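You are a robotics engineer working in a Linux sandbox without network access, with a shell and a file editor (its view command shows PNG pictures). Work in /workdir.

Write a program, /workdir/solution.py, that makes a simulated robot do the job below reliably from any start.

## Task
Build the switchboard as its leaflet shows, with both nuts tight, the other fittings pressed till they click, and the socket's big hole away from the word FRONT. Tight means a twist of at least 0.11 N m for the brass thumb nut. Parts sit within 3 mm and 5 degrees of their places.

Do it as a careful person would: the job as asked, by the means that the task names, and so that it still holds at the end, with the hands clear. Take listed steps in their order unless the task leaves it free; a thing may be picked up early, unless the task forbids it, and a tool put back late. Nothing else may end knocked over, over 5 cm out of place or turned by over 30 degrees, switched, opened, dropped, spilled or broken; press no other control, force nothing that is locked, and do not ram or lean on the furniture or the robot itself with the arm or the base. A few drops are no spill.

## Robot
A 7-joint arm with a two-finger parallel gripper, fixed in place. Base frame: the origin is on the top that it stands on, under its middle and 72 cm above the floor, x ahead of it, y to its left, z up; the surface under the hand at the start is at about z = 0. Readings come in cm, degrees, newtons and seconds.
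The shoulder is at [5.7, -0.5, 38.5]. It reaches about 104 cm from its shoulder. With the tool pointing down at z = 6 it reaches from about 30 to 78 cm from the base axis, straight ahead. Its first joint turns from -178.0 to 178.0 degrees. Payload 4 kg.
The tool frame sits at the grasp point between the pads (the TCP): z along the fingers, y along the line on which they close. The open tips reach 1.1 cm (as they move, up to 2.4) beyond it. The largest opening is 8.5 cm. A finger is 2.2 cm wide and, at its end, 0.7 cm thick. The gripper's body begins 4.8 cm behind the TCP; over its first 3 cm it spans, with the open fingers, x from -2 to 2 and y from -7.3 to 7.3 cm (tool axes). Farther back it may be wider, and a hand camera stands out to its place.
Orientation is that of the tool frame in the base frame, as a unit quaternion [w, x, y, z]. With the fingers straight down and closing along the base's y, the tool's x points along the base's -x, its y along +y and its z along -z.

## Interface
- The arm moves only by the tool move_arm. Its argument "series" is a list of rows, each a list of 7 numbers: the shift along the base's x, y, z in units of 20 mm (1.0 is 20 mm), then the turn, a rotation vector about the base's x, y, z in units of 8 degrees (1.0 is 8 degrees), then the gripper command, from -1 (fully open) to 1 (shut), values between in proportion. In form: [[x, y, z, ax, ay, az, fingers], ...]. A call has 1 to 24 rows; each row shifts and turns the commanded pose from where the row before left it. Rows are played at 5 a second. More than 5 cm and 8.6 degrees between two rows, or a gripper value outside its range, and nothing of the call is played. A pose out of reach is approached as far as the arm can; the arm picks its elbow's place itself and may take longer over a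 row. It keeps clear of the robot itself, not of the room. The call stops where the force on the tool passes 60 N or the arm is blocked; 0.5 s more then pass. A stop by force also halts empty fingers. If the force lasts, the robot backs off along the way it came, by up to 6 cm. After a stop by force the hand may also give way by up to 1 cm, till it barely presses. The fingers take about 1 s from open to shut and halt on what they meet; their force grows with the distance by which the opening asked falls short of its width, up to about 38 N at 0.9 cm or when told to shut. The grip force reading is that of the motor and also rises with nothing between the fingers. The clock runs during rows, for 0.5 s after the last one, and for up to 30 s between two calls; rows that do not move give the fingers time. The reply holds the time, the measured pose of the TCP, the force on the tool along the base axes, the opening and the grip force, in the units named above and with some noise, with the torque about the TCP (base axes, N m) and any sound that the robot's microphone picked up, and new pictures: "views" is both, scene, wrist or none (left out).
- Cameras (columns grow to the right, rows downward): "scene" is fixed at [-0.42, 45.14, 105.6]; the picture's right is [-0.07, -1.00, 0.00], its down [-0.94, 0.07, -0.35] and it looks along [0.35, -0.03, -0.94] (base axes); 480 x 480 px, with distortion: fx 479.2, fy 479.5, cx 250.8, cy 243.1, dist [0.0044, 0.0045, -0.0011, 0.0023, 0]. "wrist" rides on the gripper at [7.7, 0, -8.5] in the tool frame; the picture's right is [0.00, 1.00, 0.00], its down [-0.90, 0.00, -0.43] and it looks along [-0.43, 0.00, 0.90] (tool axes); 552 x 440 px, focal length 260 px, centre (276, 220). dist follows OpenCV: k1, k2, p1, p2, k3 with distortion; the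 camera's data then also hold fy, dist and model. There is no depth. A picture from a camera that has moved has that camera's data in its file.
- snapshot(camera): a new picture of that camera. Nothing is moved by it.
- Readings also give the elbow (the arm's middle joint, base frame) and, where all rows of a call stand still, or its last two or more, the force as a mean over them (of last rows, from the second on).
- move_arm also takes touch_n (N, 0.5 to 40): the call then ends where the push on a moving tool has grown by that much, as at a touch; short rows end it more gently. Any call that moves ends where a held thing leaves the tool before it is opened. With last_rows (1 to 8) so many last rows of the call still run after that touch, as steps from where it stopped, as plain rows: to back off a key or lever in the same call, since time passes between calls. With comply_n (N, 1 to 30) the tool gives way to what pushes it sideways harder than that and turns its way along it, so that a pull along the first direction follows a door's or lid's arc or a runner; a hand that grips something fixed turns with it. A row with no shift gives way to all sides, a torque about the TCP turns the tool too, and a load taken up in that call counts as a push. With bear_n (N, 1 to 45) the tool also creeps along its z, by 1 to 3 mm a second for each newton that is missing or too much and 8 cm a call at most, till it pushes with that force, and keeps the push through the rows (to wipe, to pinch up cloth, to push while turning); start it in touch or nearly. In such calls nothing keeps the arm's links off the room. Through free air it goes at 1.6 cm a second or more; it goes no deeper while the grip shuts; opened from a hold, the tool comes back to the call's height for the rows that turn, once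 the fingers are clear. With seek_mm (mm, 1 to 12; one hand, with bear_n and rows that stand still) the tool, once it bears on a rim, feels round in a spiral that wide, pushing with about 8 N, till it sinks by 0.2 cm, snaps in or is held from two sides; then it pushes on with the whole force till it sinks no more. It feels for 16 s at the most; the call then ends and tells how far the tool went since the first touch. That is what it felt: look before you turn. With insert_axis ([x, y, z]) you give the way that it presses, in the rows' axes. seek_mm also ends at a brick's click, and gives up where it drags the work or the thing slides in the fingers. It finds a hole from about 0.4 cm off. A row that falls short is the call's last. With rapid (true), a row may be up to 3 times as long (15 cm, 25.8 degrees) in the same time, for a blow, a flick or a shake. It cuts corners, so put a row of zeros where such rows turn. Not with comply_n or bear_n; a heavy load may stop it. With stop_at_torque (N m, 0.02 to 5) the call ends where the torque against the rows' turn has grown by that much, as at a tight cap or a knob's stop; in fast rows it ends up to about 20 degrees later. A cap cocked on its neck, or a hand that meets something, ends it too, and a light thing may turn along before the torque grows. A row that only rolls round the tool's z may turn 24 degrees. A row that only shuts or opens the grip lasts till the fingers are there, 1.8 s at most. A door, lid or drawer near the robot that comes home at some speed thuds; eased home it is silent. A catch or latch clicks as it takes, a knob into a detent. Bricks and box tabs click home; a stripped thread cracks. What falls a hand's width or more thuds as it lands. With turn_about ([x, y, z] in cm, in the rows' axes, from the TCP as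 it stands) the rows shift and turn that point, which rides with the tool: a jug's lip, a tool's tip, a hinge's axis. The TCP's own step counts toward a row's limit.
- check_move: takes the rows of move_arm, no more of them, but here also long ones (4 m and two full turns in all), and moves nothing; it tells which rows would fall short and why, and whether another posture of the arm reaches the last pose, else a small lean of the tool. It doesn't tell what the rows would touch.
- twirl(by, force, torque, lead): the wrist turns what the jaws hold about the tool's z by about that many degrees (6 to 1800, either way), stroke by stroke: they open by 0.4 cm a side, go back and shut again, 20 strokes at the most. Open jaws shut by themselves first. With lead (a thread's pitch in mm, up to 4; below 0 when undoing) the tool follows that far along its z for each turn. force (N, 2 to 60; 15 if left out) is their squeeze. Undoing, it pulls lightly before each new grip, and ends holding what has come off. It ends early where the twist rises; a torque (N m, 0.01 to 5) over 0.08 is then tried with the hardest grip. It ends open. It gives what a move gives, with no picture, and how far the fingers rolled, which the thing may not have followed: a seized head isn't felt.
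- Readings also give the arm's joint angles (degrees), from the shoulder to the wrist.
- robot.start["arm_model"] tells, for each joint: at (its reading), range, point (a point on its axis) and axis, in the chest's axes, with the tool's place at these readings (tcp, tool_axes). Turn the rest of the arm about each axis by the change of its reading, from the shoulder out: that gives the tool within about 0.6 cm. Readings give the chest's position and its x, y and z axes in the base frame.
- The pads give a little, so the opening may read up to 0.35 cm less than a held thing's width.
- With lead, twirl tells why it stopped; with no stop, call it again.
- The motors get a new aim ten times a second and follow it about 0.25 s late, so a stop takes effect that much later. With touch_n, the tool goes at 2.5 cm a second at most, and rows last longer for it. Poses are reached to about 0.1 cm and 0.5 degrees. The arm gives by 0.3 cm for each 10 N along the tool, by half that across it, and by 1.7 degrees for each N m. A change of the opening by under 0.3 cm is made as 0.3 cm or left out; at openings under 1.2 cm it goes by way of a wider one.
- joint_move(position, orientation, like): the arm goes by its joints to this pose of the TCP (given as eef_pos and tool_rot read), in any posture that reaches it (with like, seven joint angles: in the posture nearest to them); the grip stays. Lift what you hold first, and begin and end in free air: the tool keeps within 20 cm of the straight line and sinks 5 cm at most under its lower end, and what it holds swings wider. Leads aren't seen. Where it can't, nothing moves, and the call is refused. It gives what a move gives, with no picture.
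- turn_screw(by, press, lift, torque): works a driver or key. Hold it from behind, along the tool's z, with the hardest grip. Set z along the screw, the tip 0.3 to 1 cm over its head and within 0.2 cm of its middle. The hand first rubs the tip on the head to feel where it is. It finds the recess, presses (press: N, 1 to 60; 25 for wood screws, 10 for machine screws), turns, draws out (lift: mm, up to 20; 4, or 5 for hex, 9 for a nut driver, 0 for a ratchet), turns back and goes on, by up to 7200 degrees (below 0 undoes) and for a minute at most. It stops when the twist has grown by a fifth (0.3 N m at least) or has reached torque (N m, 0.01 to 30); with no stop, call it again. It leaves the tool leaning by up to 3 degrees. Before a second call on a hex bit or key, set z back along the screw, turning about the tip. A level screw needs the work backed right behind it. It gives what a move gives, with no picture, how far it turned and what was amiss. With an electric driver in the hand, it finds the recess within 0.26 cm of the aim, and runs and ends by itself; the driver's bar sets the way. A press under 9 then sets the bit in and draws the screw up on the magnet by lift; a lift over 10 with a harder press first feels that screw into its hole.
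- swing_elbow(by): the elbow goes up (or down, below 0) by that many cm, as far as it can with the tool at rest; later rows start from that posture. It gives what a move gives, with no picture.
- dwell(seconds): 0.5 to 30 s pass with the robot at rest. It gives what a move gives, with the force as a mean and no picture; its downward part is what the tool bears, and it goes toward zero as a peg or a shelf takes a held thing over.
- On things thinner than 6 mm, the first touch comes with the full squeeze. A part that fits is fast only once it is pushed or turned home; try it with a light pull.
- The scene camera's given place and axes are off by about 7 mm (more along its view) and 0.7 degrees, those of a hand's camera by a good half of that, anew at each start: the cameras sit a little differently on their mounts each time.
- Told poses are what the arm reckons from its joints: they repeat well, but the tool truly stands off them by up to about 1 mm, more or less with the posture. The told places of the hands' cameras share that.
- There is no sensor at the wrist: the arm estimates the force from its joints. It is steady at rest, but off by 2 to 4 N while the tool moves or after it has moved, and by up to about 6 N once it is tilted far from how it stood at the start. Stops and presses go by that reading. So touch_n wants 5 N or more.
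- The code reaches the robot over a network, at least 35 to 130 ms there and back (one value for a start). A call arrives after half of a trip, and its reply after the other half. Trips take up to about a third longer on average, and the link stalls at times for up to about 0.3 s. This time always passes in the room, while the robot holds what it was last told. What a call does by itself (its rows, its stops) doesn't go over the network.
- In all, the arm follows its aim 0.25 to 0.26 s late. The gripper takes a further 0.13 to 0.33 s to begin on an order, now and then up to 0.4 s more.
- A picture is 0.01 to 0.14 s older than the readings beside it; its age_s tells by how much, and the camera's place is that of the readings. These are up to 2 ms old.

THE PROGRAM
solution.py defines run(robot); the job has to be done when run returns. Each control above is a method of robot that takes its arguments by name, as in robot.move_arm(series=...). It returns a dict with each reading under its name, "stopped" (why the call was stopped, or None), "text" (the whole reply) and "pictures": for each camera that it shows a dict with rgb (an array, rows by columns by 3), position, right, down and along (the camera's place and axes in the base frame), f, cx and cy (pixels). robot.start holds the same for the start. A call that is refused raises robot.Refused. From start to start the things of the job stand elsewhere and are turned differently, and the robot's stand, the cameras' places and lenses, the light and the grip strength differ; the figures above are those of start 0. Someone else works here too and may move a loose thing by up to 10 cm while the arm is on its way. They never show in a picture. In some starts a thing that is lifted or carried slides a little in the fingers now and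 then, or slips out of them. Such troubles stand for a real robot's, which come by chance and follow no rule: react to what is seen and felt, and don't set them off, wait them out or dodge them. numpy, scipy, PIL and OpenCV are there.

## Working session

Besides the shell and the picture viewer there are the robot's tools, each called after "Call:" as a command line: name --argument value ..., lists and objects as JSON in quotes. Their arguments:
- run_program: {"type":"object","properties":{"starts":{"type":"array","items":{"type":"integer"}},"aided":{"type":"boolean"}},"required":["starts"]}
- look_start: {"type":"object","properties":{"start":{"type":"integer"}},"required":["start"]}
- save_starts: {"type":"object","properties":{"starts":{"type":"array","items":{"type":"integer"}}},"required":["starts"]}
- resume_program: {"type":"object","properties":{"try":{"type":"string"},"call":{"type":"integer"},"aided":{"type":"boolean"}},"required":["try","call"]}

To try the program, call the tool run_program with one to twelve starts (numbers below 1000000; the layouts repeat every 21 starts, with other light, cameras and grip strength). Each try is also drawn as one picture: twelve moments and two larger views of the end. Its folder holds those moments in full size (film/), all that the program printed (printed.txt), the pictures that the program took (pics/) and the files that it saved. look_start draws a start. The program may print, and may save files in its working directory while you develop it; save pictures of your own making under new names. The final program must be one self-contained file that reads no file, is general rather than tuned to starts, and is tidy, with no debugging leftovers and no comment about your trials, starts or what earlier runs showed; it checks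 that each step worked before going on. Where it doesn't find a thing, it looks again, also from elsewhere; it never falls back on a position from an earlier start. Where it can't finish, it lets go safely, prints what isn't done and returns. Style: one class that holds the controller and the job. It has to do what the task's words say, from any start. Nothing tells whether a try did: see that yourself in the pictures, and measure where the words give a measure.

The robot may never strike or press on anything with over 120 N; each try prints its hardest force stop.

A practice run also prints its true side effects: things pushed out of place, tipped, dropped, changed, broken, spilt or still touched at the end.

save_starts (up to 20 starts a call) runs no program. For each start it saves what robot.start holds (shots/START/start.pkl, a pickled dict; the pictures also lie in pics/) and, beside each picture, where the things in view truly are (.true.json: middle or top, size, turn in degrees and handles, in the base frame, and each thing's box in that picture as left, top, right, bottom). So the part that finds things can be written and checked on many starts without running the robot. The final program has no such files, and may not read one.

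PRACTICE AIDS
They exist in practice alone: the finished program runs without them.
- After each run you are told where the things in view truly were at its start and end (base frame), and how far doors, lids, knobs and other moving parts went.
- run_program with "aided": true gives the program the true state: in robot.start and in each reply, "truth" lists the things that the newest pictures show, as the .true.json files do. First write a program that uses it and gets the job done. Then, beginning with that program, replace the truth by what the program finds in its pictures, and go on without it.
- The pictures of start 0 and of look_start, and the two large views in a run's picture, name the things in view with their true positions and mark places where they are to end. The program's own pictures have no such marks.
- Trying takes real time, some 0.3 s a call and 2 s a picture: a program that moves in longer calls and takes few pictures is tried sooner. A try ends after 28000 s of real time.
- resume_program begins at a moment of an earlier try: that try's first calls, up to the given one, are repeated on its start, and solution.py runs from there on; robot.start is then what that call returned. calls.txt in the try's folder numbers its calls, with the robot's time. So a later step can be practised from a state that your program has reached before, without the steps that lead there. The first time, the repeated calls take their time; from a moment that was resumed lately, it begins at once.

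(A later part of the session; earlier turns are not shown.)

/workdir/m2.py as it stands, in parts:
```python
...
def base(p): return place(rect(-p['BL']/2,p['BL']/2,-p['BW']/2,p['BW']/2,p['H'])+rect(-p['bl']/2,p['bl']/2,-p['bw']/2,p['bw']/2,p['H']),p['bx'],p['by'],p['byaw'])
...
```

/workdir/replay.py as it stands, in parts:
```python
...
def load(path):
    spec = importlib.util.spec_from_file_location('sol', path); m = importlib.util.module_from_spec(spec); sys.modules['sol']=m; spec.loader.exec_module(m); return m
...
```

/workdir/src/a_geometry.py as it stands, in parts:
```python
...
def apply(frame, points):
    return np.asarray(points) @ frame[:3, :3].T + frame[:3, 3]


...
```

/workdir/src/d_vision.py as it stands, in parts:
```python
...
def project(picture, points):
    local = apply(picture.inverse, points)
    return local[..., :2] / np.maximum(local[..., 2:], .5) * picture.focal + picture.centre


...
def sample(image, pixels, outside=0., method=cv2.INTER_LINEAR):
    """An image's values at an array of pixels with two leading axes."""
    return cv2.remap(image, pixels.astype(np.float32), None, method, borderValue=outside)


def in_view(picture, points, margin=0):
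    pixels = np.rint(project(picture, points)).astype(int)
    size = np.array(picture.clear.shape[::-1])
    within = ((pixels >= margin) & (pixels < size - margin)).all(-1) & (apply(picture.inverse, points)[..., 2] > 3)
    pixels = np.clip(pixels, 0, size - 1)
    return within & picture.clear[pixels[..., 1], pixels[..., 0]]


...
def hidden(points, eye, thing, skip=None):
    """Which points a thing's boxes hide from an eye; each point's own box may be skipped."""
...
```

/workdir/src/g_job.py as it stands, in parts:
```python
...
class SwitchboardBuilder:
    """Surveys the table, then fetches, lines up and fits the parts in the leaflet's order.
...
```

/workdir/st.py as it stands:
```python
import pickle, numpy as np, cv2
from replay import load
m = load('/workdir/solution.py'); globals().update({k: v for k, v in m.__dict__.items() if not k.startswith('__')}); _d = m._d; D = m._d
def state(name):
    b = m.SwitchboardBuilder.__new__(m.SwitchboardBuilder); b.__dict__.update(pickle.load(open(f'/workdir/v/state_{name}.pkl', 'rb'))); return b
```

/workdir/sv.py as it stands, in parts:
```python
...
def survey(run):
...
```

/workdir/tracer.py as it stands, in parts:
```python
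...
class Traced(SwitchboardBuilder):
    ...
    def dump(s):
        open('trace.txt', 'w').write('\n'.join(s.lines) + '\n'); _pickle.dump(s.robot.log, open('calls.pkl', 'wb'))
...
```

```bash
cd /workdir; sed -n 291,427p runs/031_start124/trace.txt | cut -c1-200 | grep -v "^    "; python3 pn.py 031_start120 11 13 16 18 20 22; cat pn.py
```

```text
===== ('indicator', 2.35) t=912.3
#284 t912 plan_grasp() -> grasp[ 21.  35.   3.   1.   8. -10.] fin0 p-8 sk0 w4.5 c202 
  #285 swing q[ 44  41 -18 106  20  37  15]
#287 t919 travel() -> True P[35.73 12.09  9.82][  1.   8. -10.] q[ 19  40  -2 123  -1  24  -9] 
#287 t919 recognise() -> indicator[35.7  12.09  1.1 ] y-168.7 up0.05 ag0.73 tr1.25 
#287 t919 plan_grasp() -> grasp[ 21.  35.   3.   1.   8. -10.] fin0 p-8 sk0 w4.5 c201 
  #290 move_ {'touch_n': 10} z2.85 F[-1.7, -0.3, 0.7] w6.08 
#292 t926 take() -> True w4.52 [ 3.02 -0.    1.45] rot[-57.08   0.     0.  ]
#292 t926 plan_set_down(2.35) -> P[43.77 10.67  2.86][  4.   7. -32.] 
#294 t929 travel() -> True P[43.77 10.67  5.36][  4.   7. -32.] q[ 13  50   2 110 -13  28 -21] 
  #295 move_ {'touch_n': 7} z5.52 F[-1.4, -0.7, 0.3] w4.48 stopped in row 3: the force on the tool changed by as much as was asked; 's line, as far along as the tool got
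#296 t931 plan_set_down(2.35) -> P[ 9.76 34.27  2.86][-6.  5. 51.] 
#299 t940 travel() -> True P[ 9.76 34.27  5.36][-6.  5. 51.] q[ 78  49 -15 121  48  23   5] 
  #300 move_ {'touch_n': 7} z5.36 F[-1.3, 0.2, 2.1] w4.48 stopped in row 2: the force on the tool changed by as much as was asked; 's line, as far along as the tool got
#301 t943 plan_set_down(2.35) -> P[15.15 48.44  2.86][-5.  6. 38.] 
#303 t946 travel() -> True P[15.15 48.44  5.36][-5.  6. 38.] q[ 70  59 -21  89  32  46  13] 
  #304 move_ {'touch_n': 7} z5.36 F[-0.5, -1.6, 1.4] w4.48 stopped in row 3: the force on the tool changed by as much as was asked; 's line, as far along as the tool got
#305 t948 plan_set_down(2.35) -> P[ 6.46 59.2   2.86][-4.  7. 28.] 
#307 t952 travel() -> True P[ 6.46 59.2   5.36][-4.  7. 28.] q[ 82  68 -22  62  28  62  12] 
  #308 move_ {'touch_n': 7} z5.33 F[-1.2, -0.6, 2.7] w4.48 stopped in row 3: the force on the tool changed by as much as was asked; 's line, as far along as the tool got
#309 t954 plan_set_down(2.35) -> P[19.14 26.39  2.86][-6.  5. 50.] 
#311 t959 travel() -> True P[19.14 26.39  5.36][-6.  5. 50.] q[ 68  46  -3 131  47  11   3] 
  #312 move_ {'touch_n': 7} z5.38 F[-0.4, 1.9, 1.2] w4.48 stopped in row 2: the force on the tool changed by as much as was asked; 's line, as far along as the tool got
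#313 t961 plan_set_down(2.35) -> P[53.59 12.34  2.86][-3.  7. 23.] 
#315 t968 travel() -> True P[53.59 12.34  5.36][-3.  7. 23.] q[13 57 -6 88 12 43 14] 
  #316 move_ {'touch_n': 7} z5.36 F[-1.5, 0.1, 0.7] w4.48 stopped in row 3: the force on the tool changed by as much as was asked; 's line, as far along as the tool got
#317 t971 plan_set_down(2.35) -> P[34.03  9.35  2.86][-7.  5. 55.] 
#319 t975 travel() -> True P[34.03  9.35  5.36][-7.  5. 55.] q[ 26  46   2 131  35   8  20] 
  #320 move_ {'touch_n': 7} z5.34 F[-1.3, -0.9, 1.2] w4.48 stopped in row 2: the force on the tool changed by as much as was asked; 's line, as far along as the tool got
#321 t977 plan_set_down(2.35) -> P[ 6.87 44.68  2.86][-7.  3. 66.] 
#323 t984 travel() -> True P[ 6.87 44.68  5.36][-7.  3. 66.] q[ 78  56 -25 103  48  39  24] 
  #324 move_ {'touch_n': 7} z5.32 F[-2.0, 0.8, -1.7] w4.48 stopped in row 2: the force on the tool changed by as much as was asked; 's line, as far along as the tool got
#325 t986 plan_set_down(2.35) -> P[33.93 58.11  2.86][-6.  5. 53.] 
  #326 swing q[ 84  49 -15 103  32  36  38]
#328 t992 travel() -> True P[33.93 58.11  5.36][-6.  5. 53.] q[ 64  72 -11  49  18  65  44] 
  #329 move_ {'touch_n': 7} z5.3 F[-1.4, 1.6, -0.3] w4.48 stopped in row 3: the force on the tool changed by as much as was asked; 's line, as far along as the tool got
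#330 t995 plan_set_down(2.35) -> P[18.16 63.7   2.86][-8.  2. 77.] 
#332 t998 travel() -> True P[18.16 63.7   5.36][-8.  2. 77.] q[ 77  71 -17  53  27  62  64] 
  #333 move_ {'touch_n': 7} z5.32 F[-2.7, 1.5, 1.8] w4.48 stopped in row 3: the force on the tool changed by as much as was asked; 's line, as far along as the tool got
#334 t1001 plan_set_down(2.35) -> P[18.11 42.66  2.86][-5.  6. 42.] 
#336 t1005 travel() -> True P[18.11 42.66  5.36][-5.  6. 42.] q[ 73  53  -8 101  20  34  25] 
  #337 move_ {'touch_n': 7} z5.28 F[-1.5, -0.1, 0.3] w4.48 stopped in row 2: the force on the tool changed by as much as was asked; 's line, as far along as the tool got
#338 t1007 plan_set_down(2.35) -> P[19.52 52.53  2.86][  4.   7. -33.] 
#340 t1012 travel() -> True P[19.52 52.53  5.36][  4.   7. -33.] q[ 74  60   3  77  -9  49 -27] 
  #341 move_ {'touch_n': 7} z5.28 F[-0.6, 0.1, 1.8] w4.48 stopped in row 2: the force on the tool changed by as much as was asked; 's line, as far along as the tool got
!! #342 t1015 complete: there is no place to set the indicator down
  #343 move_ {'touch_n': 25} z11.3 F[-2.4, -0.2, 1.2] w4.48 
#343 t1017 plan_set_down(2.35) -> P[45.86 19.02  2.86][  3.   7. -23.] 
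#345 t1024 travel() -> True P[45.86 19.02  5.36][  3.   7. -23.] q[ 29  53   9 100 -17  36  -8] 
  #346 move_ {'touch_n': 7} z5.3 F[-0.7, 0.6, 1.4] w4.48 stopped in row 3: the force on the tool changed by as much as was asked; 's line, as far along as the tool got
#347 t1026 plan_set_down(2.35) -> P[41.03  3.96  2.86][   8.   -1. -100.] 
#349 t1032 travel() -> True P[41.03  3.96  5.36][   8.   -1. -100.] q[  3  47   6 127 -68  13 -32] 
  #350 move_ {'touch_n': 7} z5.28 F[-1.8, -0.3, 1.3] w4.48 stopped in row 2: the force on the tool changed by as much as was asked; 's line, as far along as the tool got
#351 t1034 plan_set_down(2.35) -> P[11.26 53.99  2.86][-4.  7. 33.] 
#354 t1047 travel() -> True P[11.26 53.99  5.36][-4.  7. 33.] q[ 80  62 -13  77  20  51  19] c77 max[ 51  59  38 141 116  40  50] end[ -51   59   37  139 -116   40  -28] room15@20/21 elbow[ 29. -28.  
  #355 move_ {'touch_n': 7} z5.27 F[-1.7, 0.3, -0.3] w4.48 stopped in row 3: the force on the tool changed by as much as was asked; 's line, as far along as the tool got
#356 t1050 plan_set_down(2.35) -> P[ 13.11 -38.48   2.86][  3.   8. -18.] 
#360 t1072 travel() -> True P[ 13.11 -38.48   5.36][  3.   8. -18.] q[-59  54  33 111 -49  40  26] c80 max[ 79  58  20 138 120  58  29] end[ -64   54   20  137 -120   27    0] room16@18/48 elbow[32. 1
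  #361 move_ {'touch_n': 7} z5.49 F[-2.5, 1.1, 0.3] w4.48 stopped in row 2: the force on the tool changed by as much as was asked; 's line, as far along as the tool got
#362 t1074 plan_set_down(2.35) -> P[ 11.67 -30.35   2.86][   3.   -7. -158.] 
  #363 swing q[-72  46  15 110 -24  35   3]
  #365 move_ {} z28.01 F[-1.6, 0.9, 1.4] w2.36 heard: thud | stopped in row 18: the held thing left the tool; the commanded pose is now the measured one
!! #365 t1092 unwind: the indicator slipped out of the fingers
#367 t1096 travel() -> True P[  5.65 -31.09  26.5 ][0. 0. 1.] q[-65  13  31 124  -9  46  12] c73 max[ 57  60  47 140 112  49  41] end[ -48   60   41  138 -112   43  -33] room15@20/21 elbow[ 31. -27.  
#369 t1100 travel() -> True P[ 15.59 -29.72  19.5 ][ 0.  0. 12.] q[-58  22  19 129 -13  31  26] 
#369 t1100 follow_assembly([2]) -> False base[30.1  35.09  3.7 ] y-90.1 up1.00 ag0.53 tr1.20 grid[30.04 35.08  6.  ] y-90.2 up1.00 ag0.00 tr1.39
#369 t1100 take_stock([2], [ 12.55 -37.59   0.  ], 24) -> None 
#371 t1108 travel() -> True P[ 21.19 -18.48  24.38][ 19.   5. 106.] q[-65  10  12 137 -31  43 132] 
#374 t1118 travel() -> True P[30.74  0.75 24.38][ -18.    8. -115.] q[  18   13   -7  132   28   47 -136] 
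#374 t1118 follow_assembly([2]) -> True base[30.08 35.11  3.7 ] y-90.1 up1.00 ag0.54 tr1.20 grid[30.01 35.12  6.  ] y-90.3 up1.00 ag0.59 tr1.39
#374 t1118 take_stock([2], [27.84 -9.95  0.  ], 24) -> None 
#374 t1118 search(indicator) -> None 
#374 t1118 plan_grasp() -> grasp[-78.  35.   2.  10.  41. -13.] fin0 p-42 sk0 w4.5 c224 
  #375 check would fall short: row 12, 13 (row 12: the arm would meet the robot's body; short by 1.0 cm and 7.0 degrees; another posture of the arm reaches the last pose)
#378 t1132 travel() -> True P[ 13.57 -17.87   7.69][  8.  41. -12.] q[-64  58  22 117 -29  56  19] 
#378 t1132 recognise() -> indicator[ 13.74 -11.86   1.87] y89.2 up-1.00 ag0.82 tr1.13 
#378 t1132 plan_grasp() -> grasp[-78.  34.   2.  10.  41. -13.] fin0 p-42 sk0 w4.5 c224 
  #381 move_ {'touch_n': 10} z2.52 F[-4.0, -0.3, -0.4] w6.08 
#383 t1140 take() -> True w4.48 [-1.68 -0.   -0.08] rot[38.35  0.    0.  ]
#383 t1140 plan_set_down(2.35) -> P[  6.69 -30.25   2.25][ -32.   40. -141.] 
#386 t1176 travel() -> True P[  6.69 -30.25   4.75][ -32.   40. -141.] q[-19  92  67 103 -42  66 -99] c135 max[ 91  76  24 143  45  90  28] end[-91  76 -12 133 -16 -82   5] room13@14/17 elbow[  6. -41
  #387 move_ {'touch_n': 7} z2.35 F[-2.7, -0.8, 2.2] w4.48 
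#389 t1181 plan_grasp() -> grasp[ -84.   31.    3.   -7.    3. -116.] fin0 p8 sk0 w4.5 c205 
  #390 swing q[ -46   66   17   98   16   60 -155]
#392 t1188 travel() -> True P[  6.05 -30.02   9.82][  -7.    4. -117.] q[ -79   39    6  131   15   15 -132] 
#392 t1188 recognise() -> indicator[  5.98 -30.14   1.09] y160.0 up0.05 ag0.86 tr1.43 
#392 t1188 plan_grasp() -> grasp[ -84.   31.    3.   -7.    3. -116.] fin0 p8 sk0 w4.5 c203 
  #395 move_ {'touch_n': 10} z2.84 F[-1.2, 1.7, 2.7] w6.08 
#397 t1195 take() -> True w4.48 [-3.03  0.    1.47] rot[57.08  0.    0.  ]
#397 t1195 plan_set_down(2.35) -> P[  5.53 -30.82   2.87][ -4.  -7. -34.] 
#399 t1200 travel() -> True P[  5.53 -30.82   5.37][ -4.  -7. -34.] q[-66  50  28 141  50 -22 -86] 
  #400 move_ {'touch_n': 7} z2.88 F[0.7, -1.0, 4.1] w4.48 
#402 t1206 plan_grasp() -> grasp[-100.   43.    3.    8.   22.  -20.] fin0 p-24 sk0 w4.5 c123 
  #405 swing q[-101   38  -22  110   23   37  -55]
#405 t1211 unwind() -> True q[-101   38  -22  110   23   37  -55]
#407 t1214 travel() -> True P[  3.74 -33.91   8.97][  8.  23. -19.] q[-118   54  -26  104   16   50  -36] c77 max[129  65  46 141  64  56  95] end[-126   65  -40  109   40   45  -57] room11@9/10 elbow
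#407 t1214 recognise() -> indicator[  6.01 -29.85   1.1 ] y-119.6 up0.05 ag0.92 tr1.48 
#407 t1214 plan_grasp() -> grasp[-99.  43.   3.   8.  23. -20.] fin0 p-24 sk0 w4.5 c121 
  #410 move_ {'touch_n': 10} z2.46 F[-2.0, 1.0, 2.1] w6.08 
#412 t1221 take() -> True w4.52 [-2.63  0.    2.82] rot[51.05  0.   -0.  ]
#412 t1221 plan_set_down(2.35) -> P[  7.24 -44.55   3.62][ -60.   19. -108.] 
  #413 swing q[-109   54  -13  108    3   42  -23]
#415 t1230 travel() -> True P[  7.24 -44.55   6.12][ -60.   19. -108.] q[ -22   84   47  101   12   35 -128] c72 max[118  75  27 107  72  63 168] end[  43   75    6   95   72   59 -168] room12@35/45 e
  #416 move_ {'touch_n': 7} z3.64 F[-1.8, -1.9, 4.3] w4.48 
#418 t1236 plan_grasp() -> grasp[-84.  44.   5.  -8.  -2. -76.] fin1 p8 sk0 w4.5 c5 
  #419 swing q[ -40   72   12   98   54   58 -163]
#421 t1244 travel() -> True P[  7.48 -44.46  11.71][ -8.  -2. -77.] q[ -94   44  -17  109   37   33 -110] c87 max[ 94  71  20 127  64  60 183] end[ -91   51  -10  108   41   23 -113] room9@0/21 elbow[
#421 t1244 recognise() -> indicator[  5.93 -44.97   1.86] y-160.2 up1.00 ag0.92 tr1.48 
#421 t1244 plan_grasp() -> grasp[-84.  44.   5.  -8.  -2. -76.] fin1 p8 sk0 w4.5 c3 
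  #424 move_ {'touch_n': 10} z4.7 F[-1.3, -1.4, 0.7] w6.08 
#426 t1251 take() -> True w4.48 [-0.09  0.    4.75] rot[ 7.97  0.   -0.  ]
#430 t1266 travel() -> True P[30.   32.19 14.22][ 5. -6. 40.] q[  8  57 -66 119  72  48 -26] 
#430 t1266 measure_hold(pic) -> True [-0.16 -0.07  4.72] rot[ 7.59 -0.06 -0.  ] indicator[29.88 32.74 11.36] y-90.4 up1.00 ag0.80 tr1.48
#430 t1266 follow_assembly([1]) -> True base[30.1  35.11  3.7 ] y-90.1 up1.00 ag0.57 tr1.20 grid[30.05 35.09  6.  ] y-90.2 up1.00 ag0.59 tr1.39
  #432 move_ {'touch_n': 10} z11.36 F[-1.0, 0.8, -0.3] w4.48 
#434 t1273 settle(P[30.11 32.27 11.45][ 5. -6. 40.]) -> None err[-0.02 -0.03 -0.07][-0.15 -0.23  0.35]
  #435 move_ {'touch_n': 7} z9.09 F[-1.6, 0.2, 1.2] w4.48 stopped in row 11: the force on the tool changed by as much as was asked; 's line, as far along as the tool got
#435 t1276 insert() -> True left[0.01 0.01 0.19]
  #436 move_ {'touch_n': 20} z8.97 F[-1.9, -0.3, 1.1] w4.48 heard: snap | stopped in row 8: the force on the tool changed by as much as was asked; 's line, as far along as the tool got
#438 t1282 press_home() -> True 
#438 t1282 complete(indicator, 2.35, 2) -> None 
runs/031_start120/pics/015_wrist.png
runs/031_start120/pics/017_wrist.png
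runs/031_start120/pics/021_wrist.png
runs/031_start120/pics/023_wrist.png
runs/031_start120/pics/026_wrist.png
runs/031_start120/pics/028_wrist.png
import pickle,sys,glob,os
# pn.py RUN call... : picture file of the last picture at or before each call
L=pickle.load(open(f'runs/{sys.argv[1]}/calls.pkl','rb')); N=sorted(glob.glob(f'runs/{sys.argv[1]}/pics/*_wrist.png'),key=lambda f:int(os.path.basename(f).split('_')[0]))[1:]
I=[i for i,(n,k,o) in enumerate(L,1) if 'wrist' in o.get('pictures',{})]
for c in sys.argv[2:]:
    c,_,crop=c.partition(':'); print(N[max(j for j,i in enumerate(I) if i<=int(c))]+_+crop)
```

```bash
cd /workdir; cat > ft.py <<'EOF'
import pickle, glob, re, sys, numpy as np
for f in sorted(glob.glob('runs/0[23][0189]_start*/calls.pkl')):
    if f[5:8] < '027': continue
    L = pickle.load(open(f, 'rb')); out = []
    for n, (name, k, o) in enumerate(L, 1):
        if name == 'move_arm' and k.get('touch_n', 99) <= 10 and o['stopped']:
            plan = sum(r[2] for r in k['series']) * 2; went = o['eef_pos'][2] - [p for nm, _, p in L[:n - 1] if 'eef_pos' in p][-1]['eef_pos'][2]
            if abs(went) < .3 and abs(plan) > .9: out.append(f"#{n}:{k['touch_n']}:{plan:.1f}/{went:.2f}")
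    if out: print(f[5:-10], *out[:8], len(out))
L = pickle.load(open('runs/031_start124/calls.pkl', 'rb'))
for n in (292, 294, 295, 299, 300): print(n, L[n - 1][1].get('series', [0])[-1], L[n - 1][2]['text'].split('truth')[0][:700], '\n')
EOF
python3 ft.py
```

```text
029_start98 #320:7:-2.7/-0.19 1
030_start114 #133:7:-1.1/-0.24 #165:7:-1.1/-0.27 #176:7:-1.1/-0.09 #187:7:-1.1/-0.30 #218:7:-1.0/-0.08 #229:7:-1.0/-0.22 6
031_start124 #295:7:-2.6/-0.01 #300:7:-2.6/0.00 #304:7:-2.6/0.00 #308:7:-2.6/0.00 #312:7:-2.6/-0.04 #316:7:-2.6/-0.01 #320:7:-2.6/-0.04 #324:7:-2.6/-0.02 16
292 [0.08613216998227102, 0.01722694173890993, 0.625, 0.0, 0.0, 0.0, 1.0] t: 926.2
eef_pos: [35.14, 11.93, 6.2]
tool_rot: [0.006, 0.993, 0.099, -0.071]
ft_force: [-0.8, -0.4, -0.5]
moment: [0.08, -0.08, -0.12]
grip_width: 4.52
finger_force: 8.6
joint angles: [19.4, 46.0, -1.7, 123.8, -0.8, 18.3, -8.5]
elbow: [34.7, 9.5, 67.79]
joints allow a turn about the tool's z of: [230.0, -250.0]
chest position: [-0.0, 0.0, 38.47]
chest axes: [[1.0, 0.0, 0.0], [0.0, 1.0, 0.0], [0.0, 0.0, 1.0]] 

294 [1.0938568843839782, -0.2738110238377329, -0.10412253638190894, 0.003163721450339093, 0.014233680129376078, -0.9781136931476729, 1.0] t: 928.7
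eef_pos: [43.83, 10.67, 5.53]
tool_rot: [-0.013, 0.982, -0.175, -0.071]
ft_force: [-3.9, 0.1, 5.4]
moment: [-0.17, -0.33, -0.13]
grip_width: 4.52
finger_force: 37.8
joint angles: [13.3, 49.8, 1.9, 110.0, -12.6, 27.9, -20.7]
elbow: [37.4, 6.9, 65.71]
joints allow a turn about the tool's z of: [200.0, -270.0]
chest position: [-0.0, 0.0, 38.47]
chest axes: [[1.0, 0.0, 0.0001], [0.0, 1.0, 0.0], [-0.0001, 0.0, 1.0]] 

295 [0.0, 0.0, -0.1857142857142857, 5.20930575359735e-18, -1.471296983679996e-17, -8.056488829723495e-17, 1.0] t: 929.9
eef_pos: [43.78, 10.68, 5.52]
tool_rot: [-0.012, 0.982, -0.176, -0.07]
ft_force: [-1.4, -0.7, 0.3]
moment: [0.09, -0.3, -0.12]
grip_width: 4.48
finger_force: 37.7
joint angles: [13.5, 49.7, 1.9, 110.3, -12.7, 27.5, -20.8]
elbow: [37.29, 7.0, 65.69]
joints allow a turn about the tool's z of: [200.0, -270.0]
chest position: [-0.0, 0.0, 38.47]
chest axes: [[1.0, 0.0, 0.0], [0.0, 1.0, 0.0], [0.0, 0.0, 1.0]]
stopped in row 3: the force on the tool changed by as much as was asked; the commanded pose now lies on the row's line, as far along as the tool got 

299 [0.0, 0.0, -1.2702592593718856, 0.0, 0.0, 0.0, 1.0] t: 940.5
eef_pos: [9.79, 34.29, 5.36]
tool_rot: [0.064, 0.34, 0.938, -0.024]
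ft_force: [-1.5, 0.7, 3.4]
moment: [-0.03, -0.23, -0.04]
grip_width: 4.48
finger_force: 38.4
joint angles: [78.5, 49.0, -14.6, 120.9, 48.0, 23.4, 5.2]
elbow: [12.88, 30.91, 66.19]
joints allow a turn about the tool's z of: [290.0, -190.0]
chest position: [-0.0, 0.0, 38.47]
chest axes: [[1.0, 0.0, 0.0], [0.0, 1.0, 0.0], [0.0, 0.0, 1.0]] 

300 [-3.806478941571965e-16, 0.0, -0.1857142857142857, 1.2109767319507645e-17, 1.315280427328173e-17, 8.6837529501933e-17, 1.0] t: 941.6
eef_pos: [9.8, 34.28, 5.36]
tool_rot: [0.065, 0.339, 0.938, -0.025]
ft_force: [-1.3, 0.2, 2.1]
moment: [0.05, -0.24, 0.0]
grip_width: 4.48
finger_force: 38.4
joint angles: [78.4, 49.1, -14.7, 120.8, 47.9, 23.6, 5.4]
elbow: [12.88, 30.91, 66.19]
joints allow a turn about the tool's z of: [290.0, -190.0]
chest position: [-0.0, 0.0, 38.47]
chest axes: [[1.0, 0.0, 0.0], [0.0, 1.0, 0.0], [0.0, 0.0, 1.0]]
stopped in row 2: the force on the tool changed by as much as was asked; the commanded pose now lies on the row's line, as far along as the tool got 
```

```bash
cd /workdir; python3 - <<'EOF'
import cv2, numpy as np
I=[cv2.imread(f'runs/031_start120/pics/{n}_wrist.png') for n in ('015','017','021','023','026','028')]
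cv2.imwrite('v/x.png', np.vstack([np.hstack(I[:3]),np.hstack(I[3:])]))
EOF
```

```text
(no output)
```

View /workdir/v/x.png

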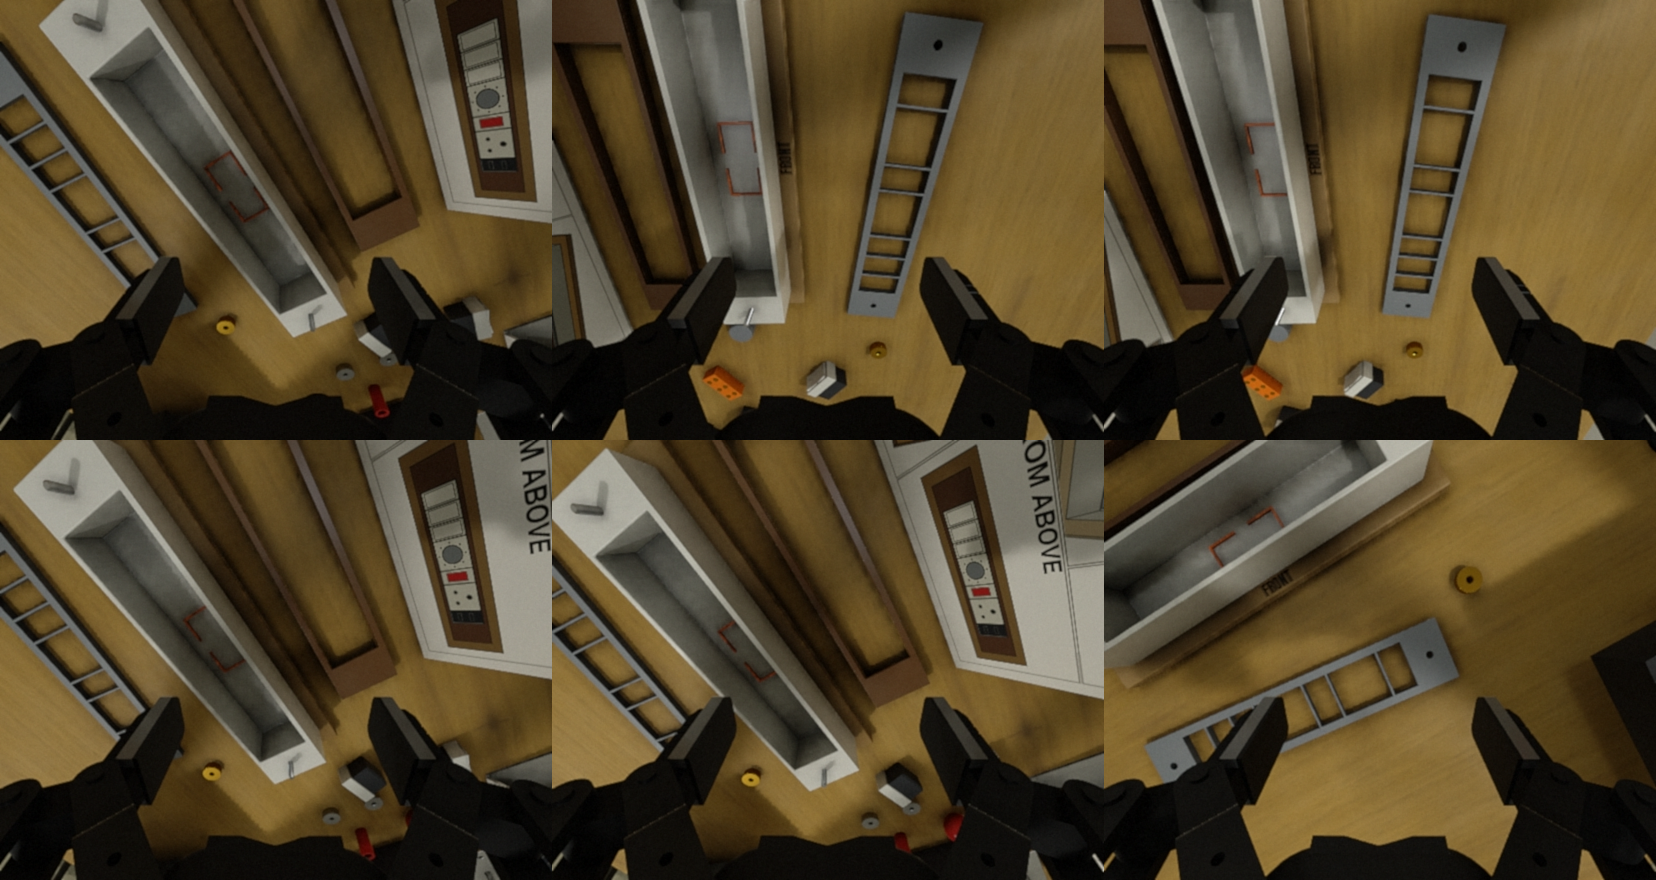

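```bash
cd /workdir; cat > lt.py <<'EOF'
from sv import *
import sys
let = m.lettering
def lettering(pictures, base, side):
    r = let(pictures, base, side)
    print(f'{r:.2f}', [f'{let([p], base, side):.2f}' for p in pictures], end=' | ')
    return r
m.lettering = lettering
m.SwitchboardBuilder.take_stock = lambda *a, **k: None
for run in sys.argv[1:]:
    print(run[5:], end=' ')
    try: survey(run)
    except RuntimeError as e: print(e, end='')
    print(flush=True)
EOF
export OMP_NUM_THREADS=1 OPENBLAS_NUM_THREADS=1; python3 lt.py runs/031_start* runs/028_start* > v/a.txt & python3 lt.py runs/030_start* runs/029_start* > v/b.txt; wait; cat v/a.txt v/b.txt | tr -d "'" | cut -c1-330
```

```text
031_start116 -0.35 [-0.35, nan] | 0.93 [nan, 0.93] | 
031_start117 -0.19 [-0.19, nan] | 0.27 [nan, 0.27] | 
031_start118 -0.22 [-0.22, nan] | 0.24 [nan, 0.24] | 
031_start119 -0.29 [-0.29, nan] | 0.42 [nan, 0.42] | 
031_start120 0.08 [0.08, nan] | 0.12 [nan, 0.12] | 0.08 [0.08, nan, nan, 0.07] | 0.12 [nan, 0.12, 0.11, nan] | 0.09 [0.09, nan, nan, 0.07, -0.02, nan] | 0.17 [nan, 0.17, 0.15, nan, nan, 0.17] | the word FRONT is not in sight
031_start121 0.13 [0.13, nan] | 0.58 [nan, 0.58] | 
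031_start122 -0.28 [-0.28, nan] | 0.40 [nan, 0.40] | 
031_start123 -0.45 [nan, -0.45] | nan [nan, nan] | 
031_start124 -0.31 [-0.31, nan] | 0.95 [nan, 0.95] | 
031_start125 -0.43 [-0.43, nan] | 0.56 [nan, 0.56] | 
031_start126 -0.37 [-0.37, nan] | 0.89 [nan, 0.89] | 
031_start127 -0.32 [-0.32, nan] | 0.14 [nan, 0.14] | 
028_start10 -0.34 [-0.34, nan] | 0.50 [nan, 0.50] | 
028_start15 0.10 [0.10, nan] | 0.21 [nan, 0.21] | 
028_start63 -0.17 [-0.17, nan] | 0.60 [nan, 0.60] | 
028_start64 -0.36 [-0.36, nan] | 0.33 [nan, 0.33] | 
028_start65 -0.40 [-0.40, nan] | 0.22 [nan, 0.22] | 
028_start66 0.11 [0.11, nan] | 0.49 [nan, 0.49] | 
028_start67 -0.00 [-0.00, nan] | 0.51 [nan, 0.51] | 
028_start69 -0.13 [-0.13, nan] | 0.22 [nan, 0.22] | 
028_start75 0.04 [0.04, nan] | 0.21 [nan, 0.21] | 
028_start8 -0.30 [-0.30, nan] | 0.42 [nan, 0.42] | 
028_start82 -0.31 [-0.31, nan] | 0.92 [nan, 0.92] | 
028_start83 -0.37 [-0.37, nan] | 0.59 [nan, 0.59] | 
030_start104 -0.43 [-0.43, nan] | 0.51 [nan, 0.51] | 
030_start105 -0.34 [-0.34, nan] | 0.87 [nan, 0.87] | 
030_start106 -0.30 [-0.30, nan] | 0.14 [nan, 0.14] | 
030_start107 -0.47 [-0.47, nan] | 0.38 [nan, 0.38] | 
030_start108 0.06 [0.06, nan] | 0.48 [nan, 0.48] | 
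030_start109 -0.24 [-0.24, nan] | 0.62 [nan, 0.62] | 
030_start110 -0.23 [-0.23, nan] | 0.25 [nan, 0.25] | 
030_start111 -0.30 [-0.30, nan] | 0.28 [nan, 0.28] | 
030_start112 0.54 [0.54, nan] | 0.03 [nan, 0.03] | 
030_start113 0.05 [0.05, nan] | 0.42 [nan, 0.42] | 
030_start114 -0.32 [-0.32, nan] | 0.39 [nan, 0.39] | 
030_start115 0.01 [0.01, nan] | 0.56 [nan, 0.56] | 
029_start100 0.01 [0.01, nan] | 0.51 [nan, 0.51] | 
029_start101 0.07 [0.07, nan] | 0.58 [nan, 0.58] | 
029_start102 -0.40 [-0.40, nan] | 0.34 [nan, 0.34] | 
029_start103 -0.12 [-0.12, nan] | 0.96 [nan, 0.96] | 
029_start75 0.06 [0.06, nan] | 0.23 [nan, 0.23] | 
029_start89 -0.30 [-0.30, nan] | 0.27 [nan, 0.27] | 
029_start91 0.12 [0.12, nan] | 0.52 [nan, 0.52] | 
029_start93 -0.12 [-0.12, nan] | 0.27 [nan, 0.27] | 
029_start95 -0.31 [-0.31, nan] | 0.91 [nan, 0.91] | 
029_start96 -0.02 [-0.02, nan] | 0.25 [nan, 0.25] | 
029_start97 -0.19 [-0.19, nan] | 0.17 [nan, 0.17] | 
029_start98 -0.25 [-0.25, nan] | 0.34 [nan, 0.34] | 
```

```bash
cd /workdir; cat > lt2.py <<'EOF'
from sv import *
import sys
out = {}
def lettering(pictures, base, side):
    for k, p in enumerate(pictures):
        pts = np.array([[(x, side * y, 1.2) for x in np.arange(-4, 4.01, .05)] for y in np.arange(2.7, 4.5, .05)])
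        W = apply(base.pose, pts)
        strip = np.array([(x, side * y, 1.25) for x in np.linspace(-1.2, 1.2, 13) for y in (3.2, 3.45, 3.7)])
        if not hidden(apply(base.pose, strip), p.camera[:3, 3], base).any():
            out[run, k, side] = (sample(p.rgb, project(p, W), method=cv2.INTER_LINEAR), in_view(p, W))
    return .17
m.lettering = lettering
for run in sys.argv[2:]:
    try: survey(run)
    except (RuntimeError, IndexError) as e: pass
pickle.dump(out, open(sys.argv[1], 'wb'))
EOF
sed -i 's/    return .17/    return side * .3/; s/^m.lettering = lettering/m.lettering = lettering; m.SwitchboardBuilder.take_stock = lambda *a, **k: None/' lt2.py
export OMP_NUM_THREADS=1 OPENBLAS_NUM_THREADS=1; python3 lt2.py v/a.pkl runs/031_start* runs/028_start* & python3 lt2.py v/b.pkl runs/030_start* runs/029_start*; wait
python3 - <<'EOF'
import pickle, cv2, numpy as np
S = {**pickle.load(open('v/a.pkl','rb')), **pickle.load(open('v/b.pkl','rb'))}
T=[]
for k,(im,v) in S.items():
    im=np.clip(im*(130/np.median(im[...,0])),0,255).astype(np.uint8)[...,::-1].copy(); cv2.putText(im,k[0][-3:],(0,34),0,.35,(255,255,255)); T.append(np.pad(im,((1,1),(1,1),(0,0))))
while len(T)%10: T.append(T[0]*0)
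cv2.imwrite('v/x.png', np.vstack([np.hstack(T[i:i+10]) for i in range(0,len(T),10)]))
EOF
```

```text
(no output)
```

View /workdir/v/x.png

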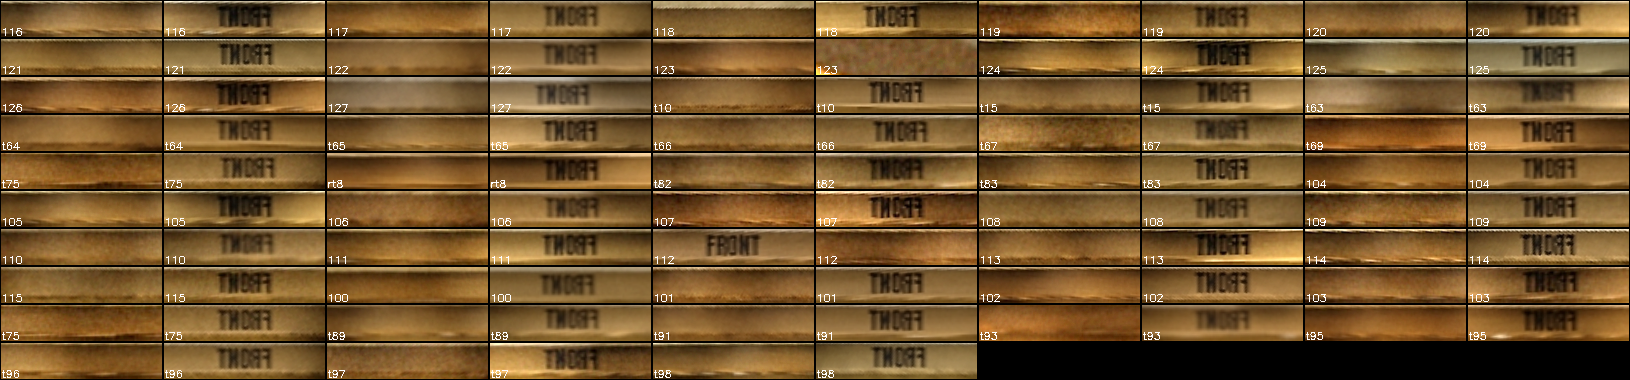

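```bash
cd /workdir; python3 - <<'EOF'
import pickle, cv2, numpy as np
S = {**pickle.load(open('v/a.pkl','rb')), **pickle.load(open('v/b.pkl','rb'))}
xs=np.arange(-4,4.01,.05); ys=np.arange(2.7,4.5,.05)
def m1(L,deg,span):
    p=L[(ys>3.15)&(ys<3.75)].mean(0); u=abs(xs)<span
    A=np.c_[np.vander(xs[u],deg+1), abs(xs[u])<1.3]
    return -np.linalg.lstsq(A,p[u],rcond=None)[0][-1]
def m2(L):
    p=L[(ys>3.15)&(ys<3.75)].mean(0).astype(np.float32)
    c=np.polyval(np.polyfit(xs[(abs(xs)>1.6)&(abs(xs)<3)],p[(abs(xs)>1.6)&(abs(xs)<3)],2),xs)
    return (c-p)[abs(xs)<1.2].mean()
R=[]
for k,(im,v) in S.items():
    if not v[(ys>3.15)&(ys<3.75)][:,abs(xs)<3].all(): print('out',k); continue
    L=np.log(im[...,1]+6.); fr=(k[2]==1)!=('112' in k[0])
    R.append([fr,m1(L,1,2.2),m1(L,2,2.2),m1(L,2,2.6),m1(L,2,3),m1(L,4,3),m1(L,4,4),m2(L)])
R=np.array(R); np.set_printoptions(precision=2,suppress=True,linewidth=200)
print('front min',np.sort(R[R[:,0]==1],0)[:4]); print('back max',np.sort(R[R[:,0]==0],0)[-4:])
EOF
```

```text
out ('runs/031_start123', 0, 1)
front min [[ 1.    0.27 -0.07  0.15  0.21 -0.1   0.17  0.32]
 [ 1.    0.39  0.02  0.17  0.3  -0.02  0.21  0.42]
 [ 1.    0.39  0.06  0.21  0.31  0.06  0.23  0.46]
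 [ 1.    0.41  0.09  0.29  0.36  0.07  0.31  0.47]]
back max [[0.   0.1  0.02 0.03 0.05 0.02 0.03 0.07]
 [0.   0.1  0.03 0.03 0.05 0.03 0.03 0.07]
 [0.   0.11 0.03 0.04 0.05 0.03 0.04 0.09]
 [0.   0.12 0.04 0.05 0.07 0.04 0.04 0.09]]
```

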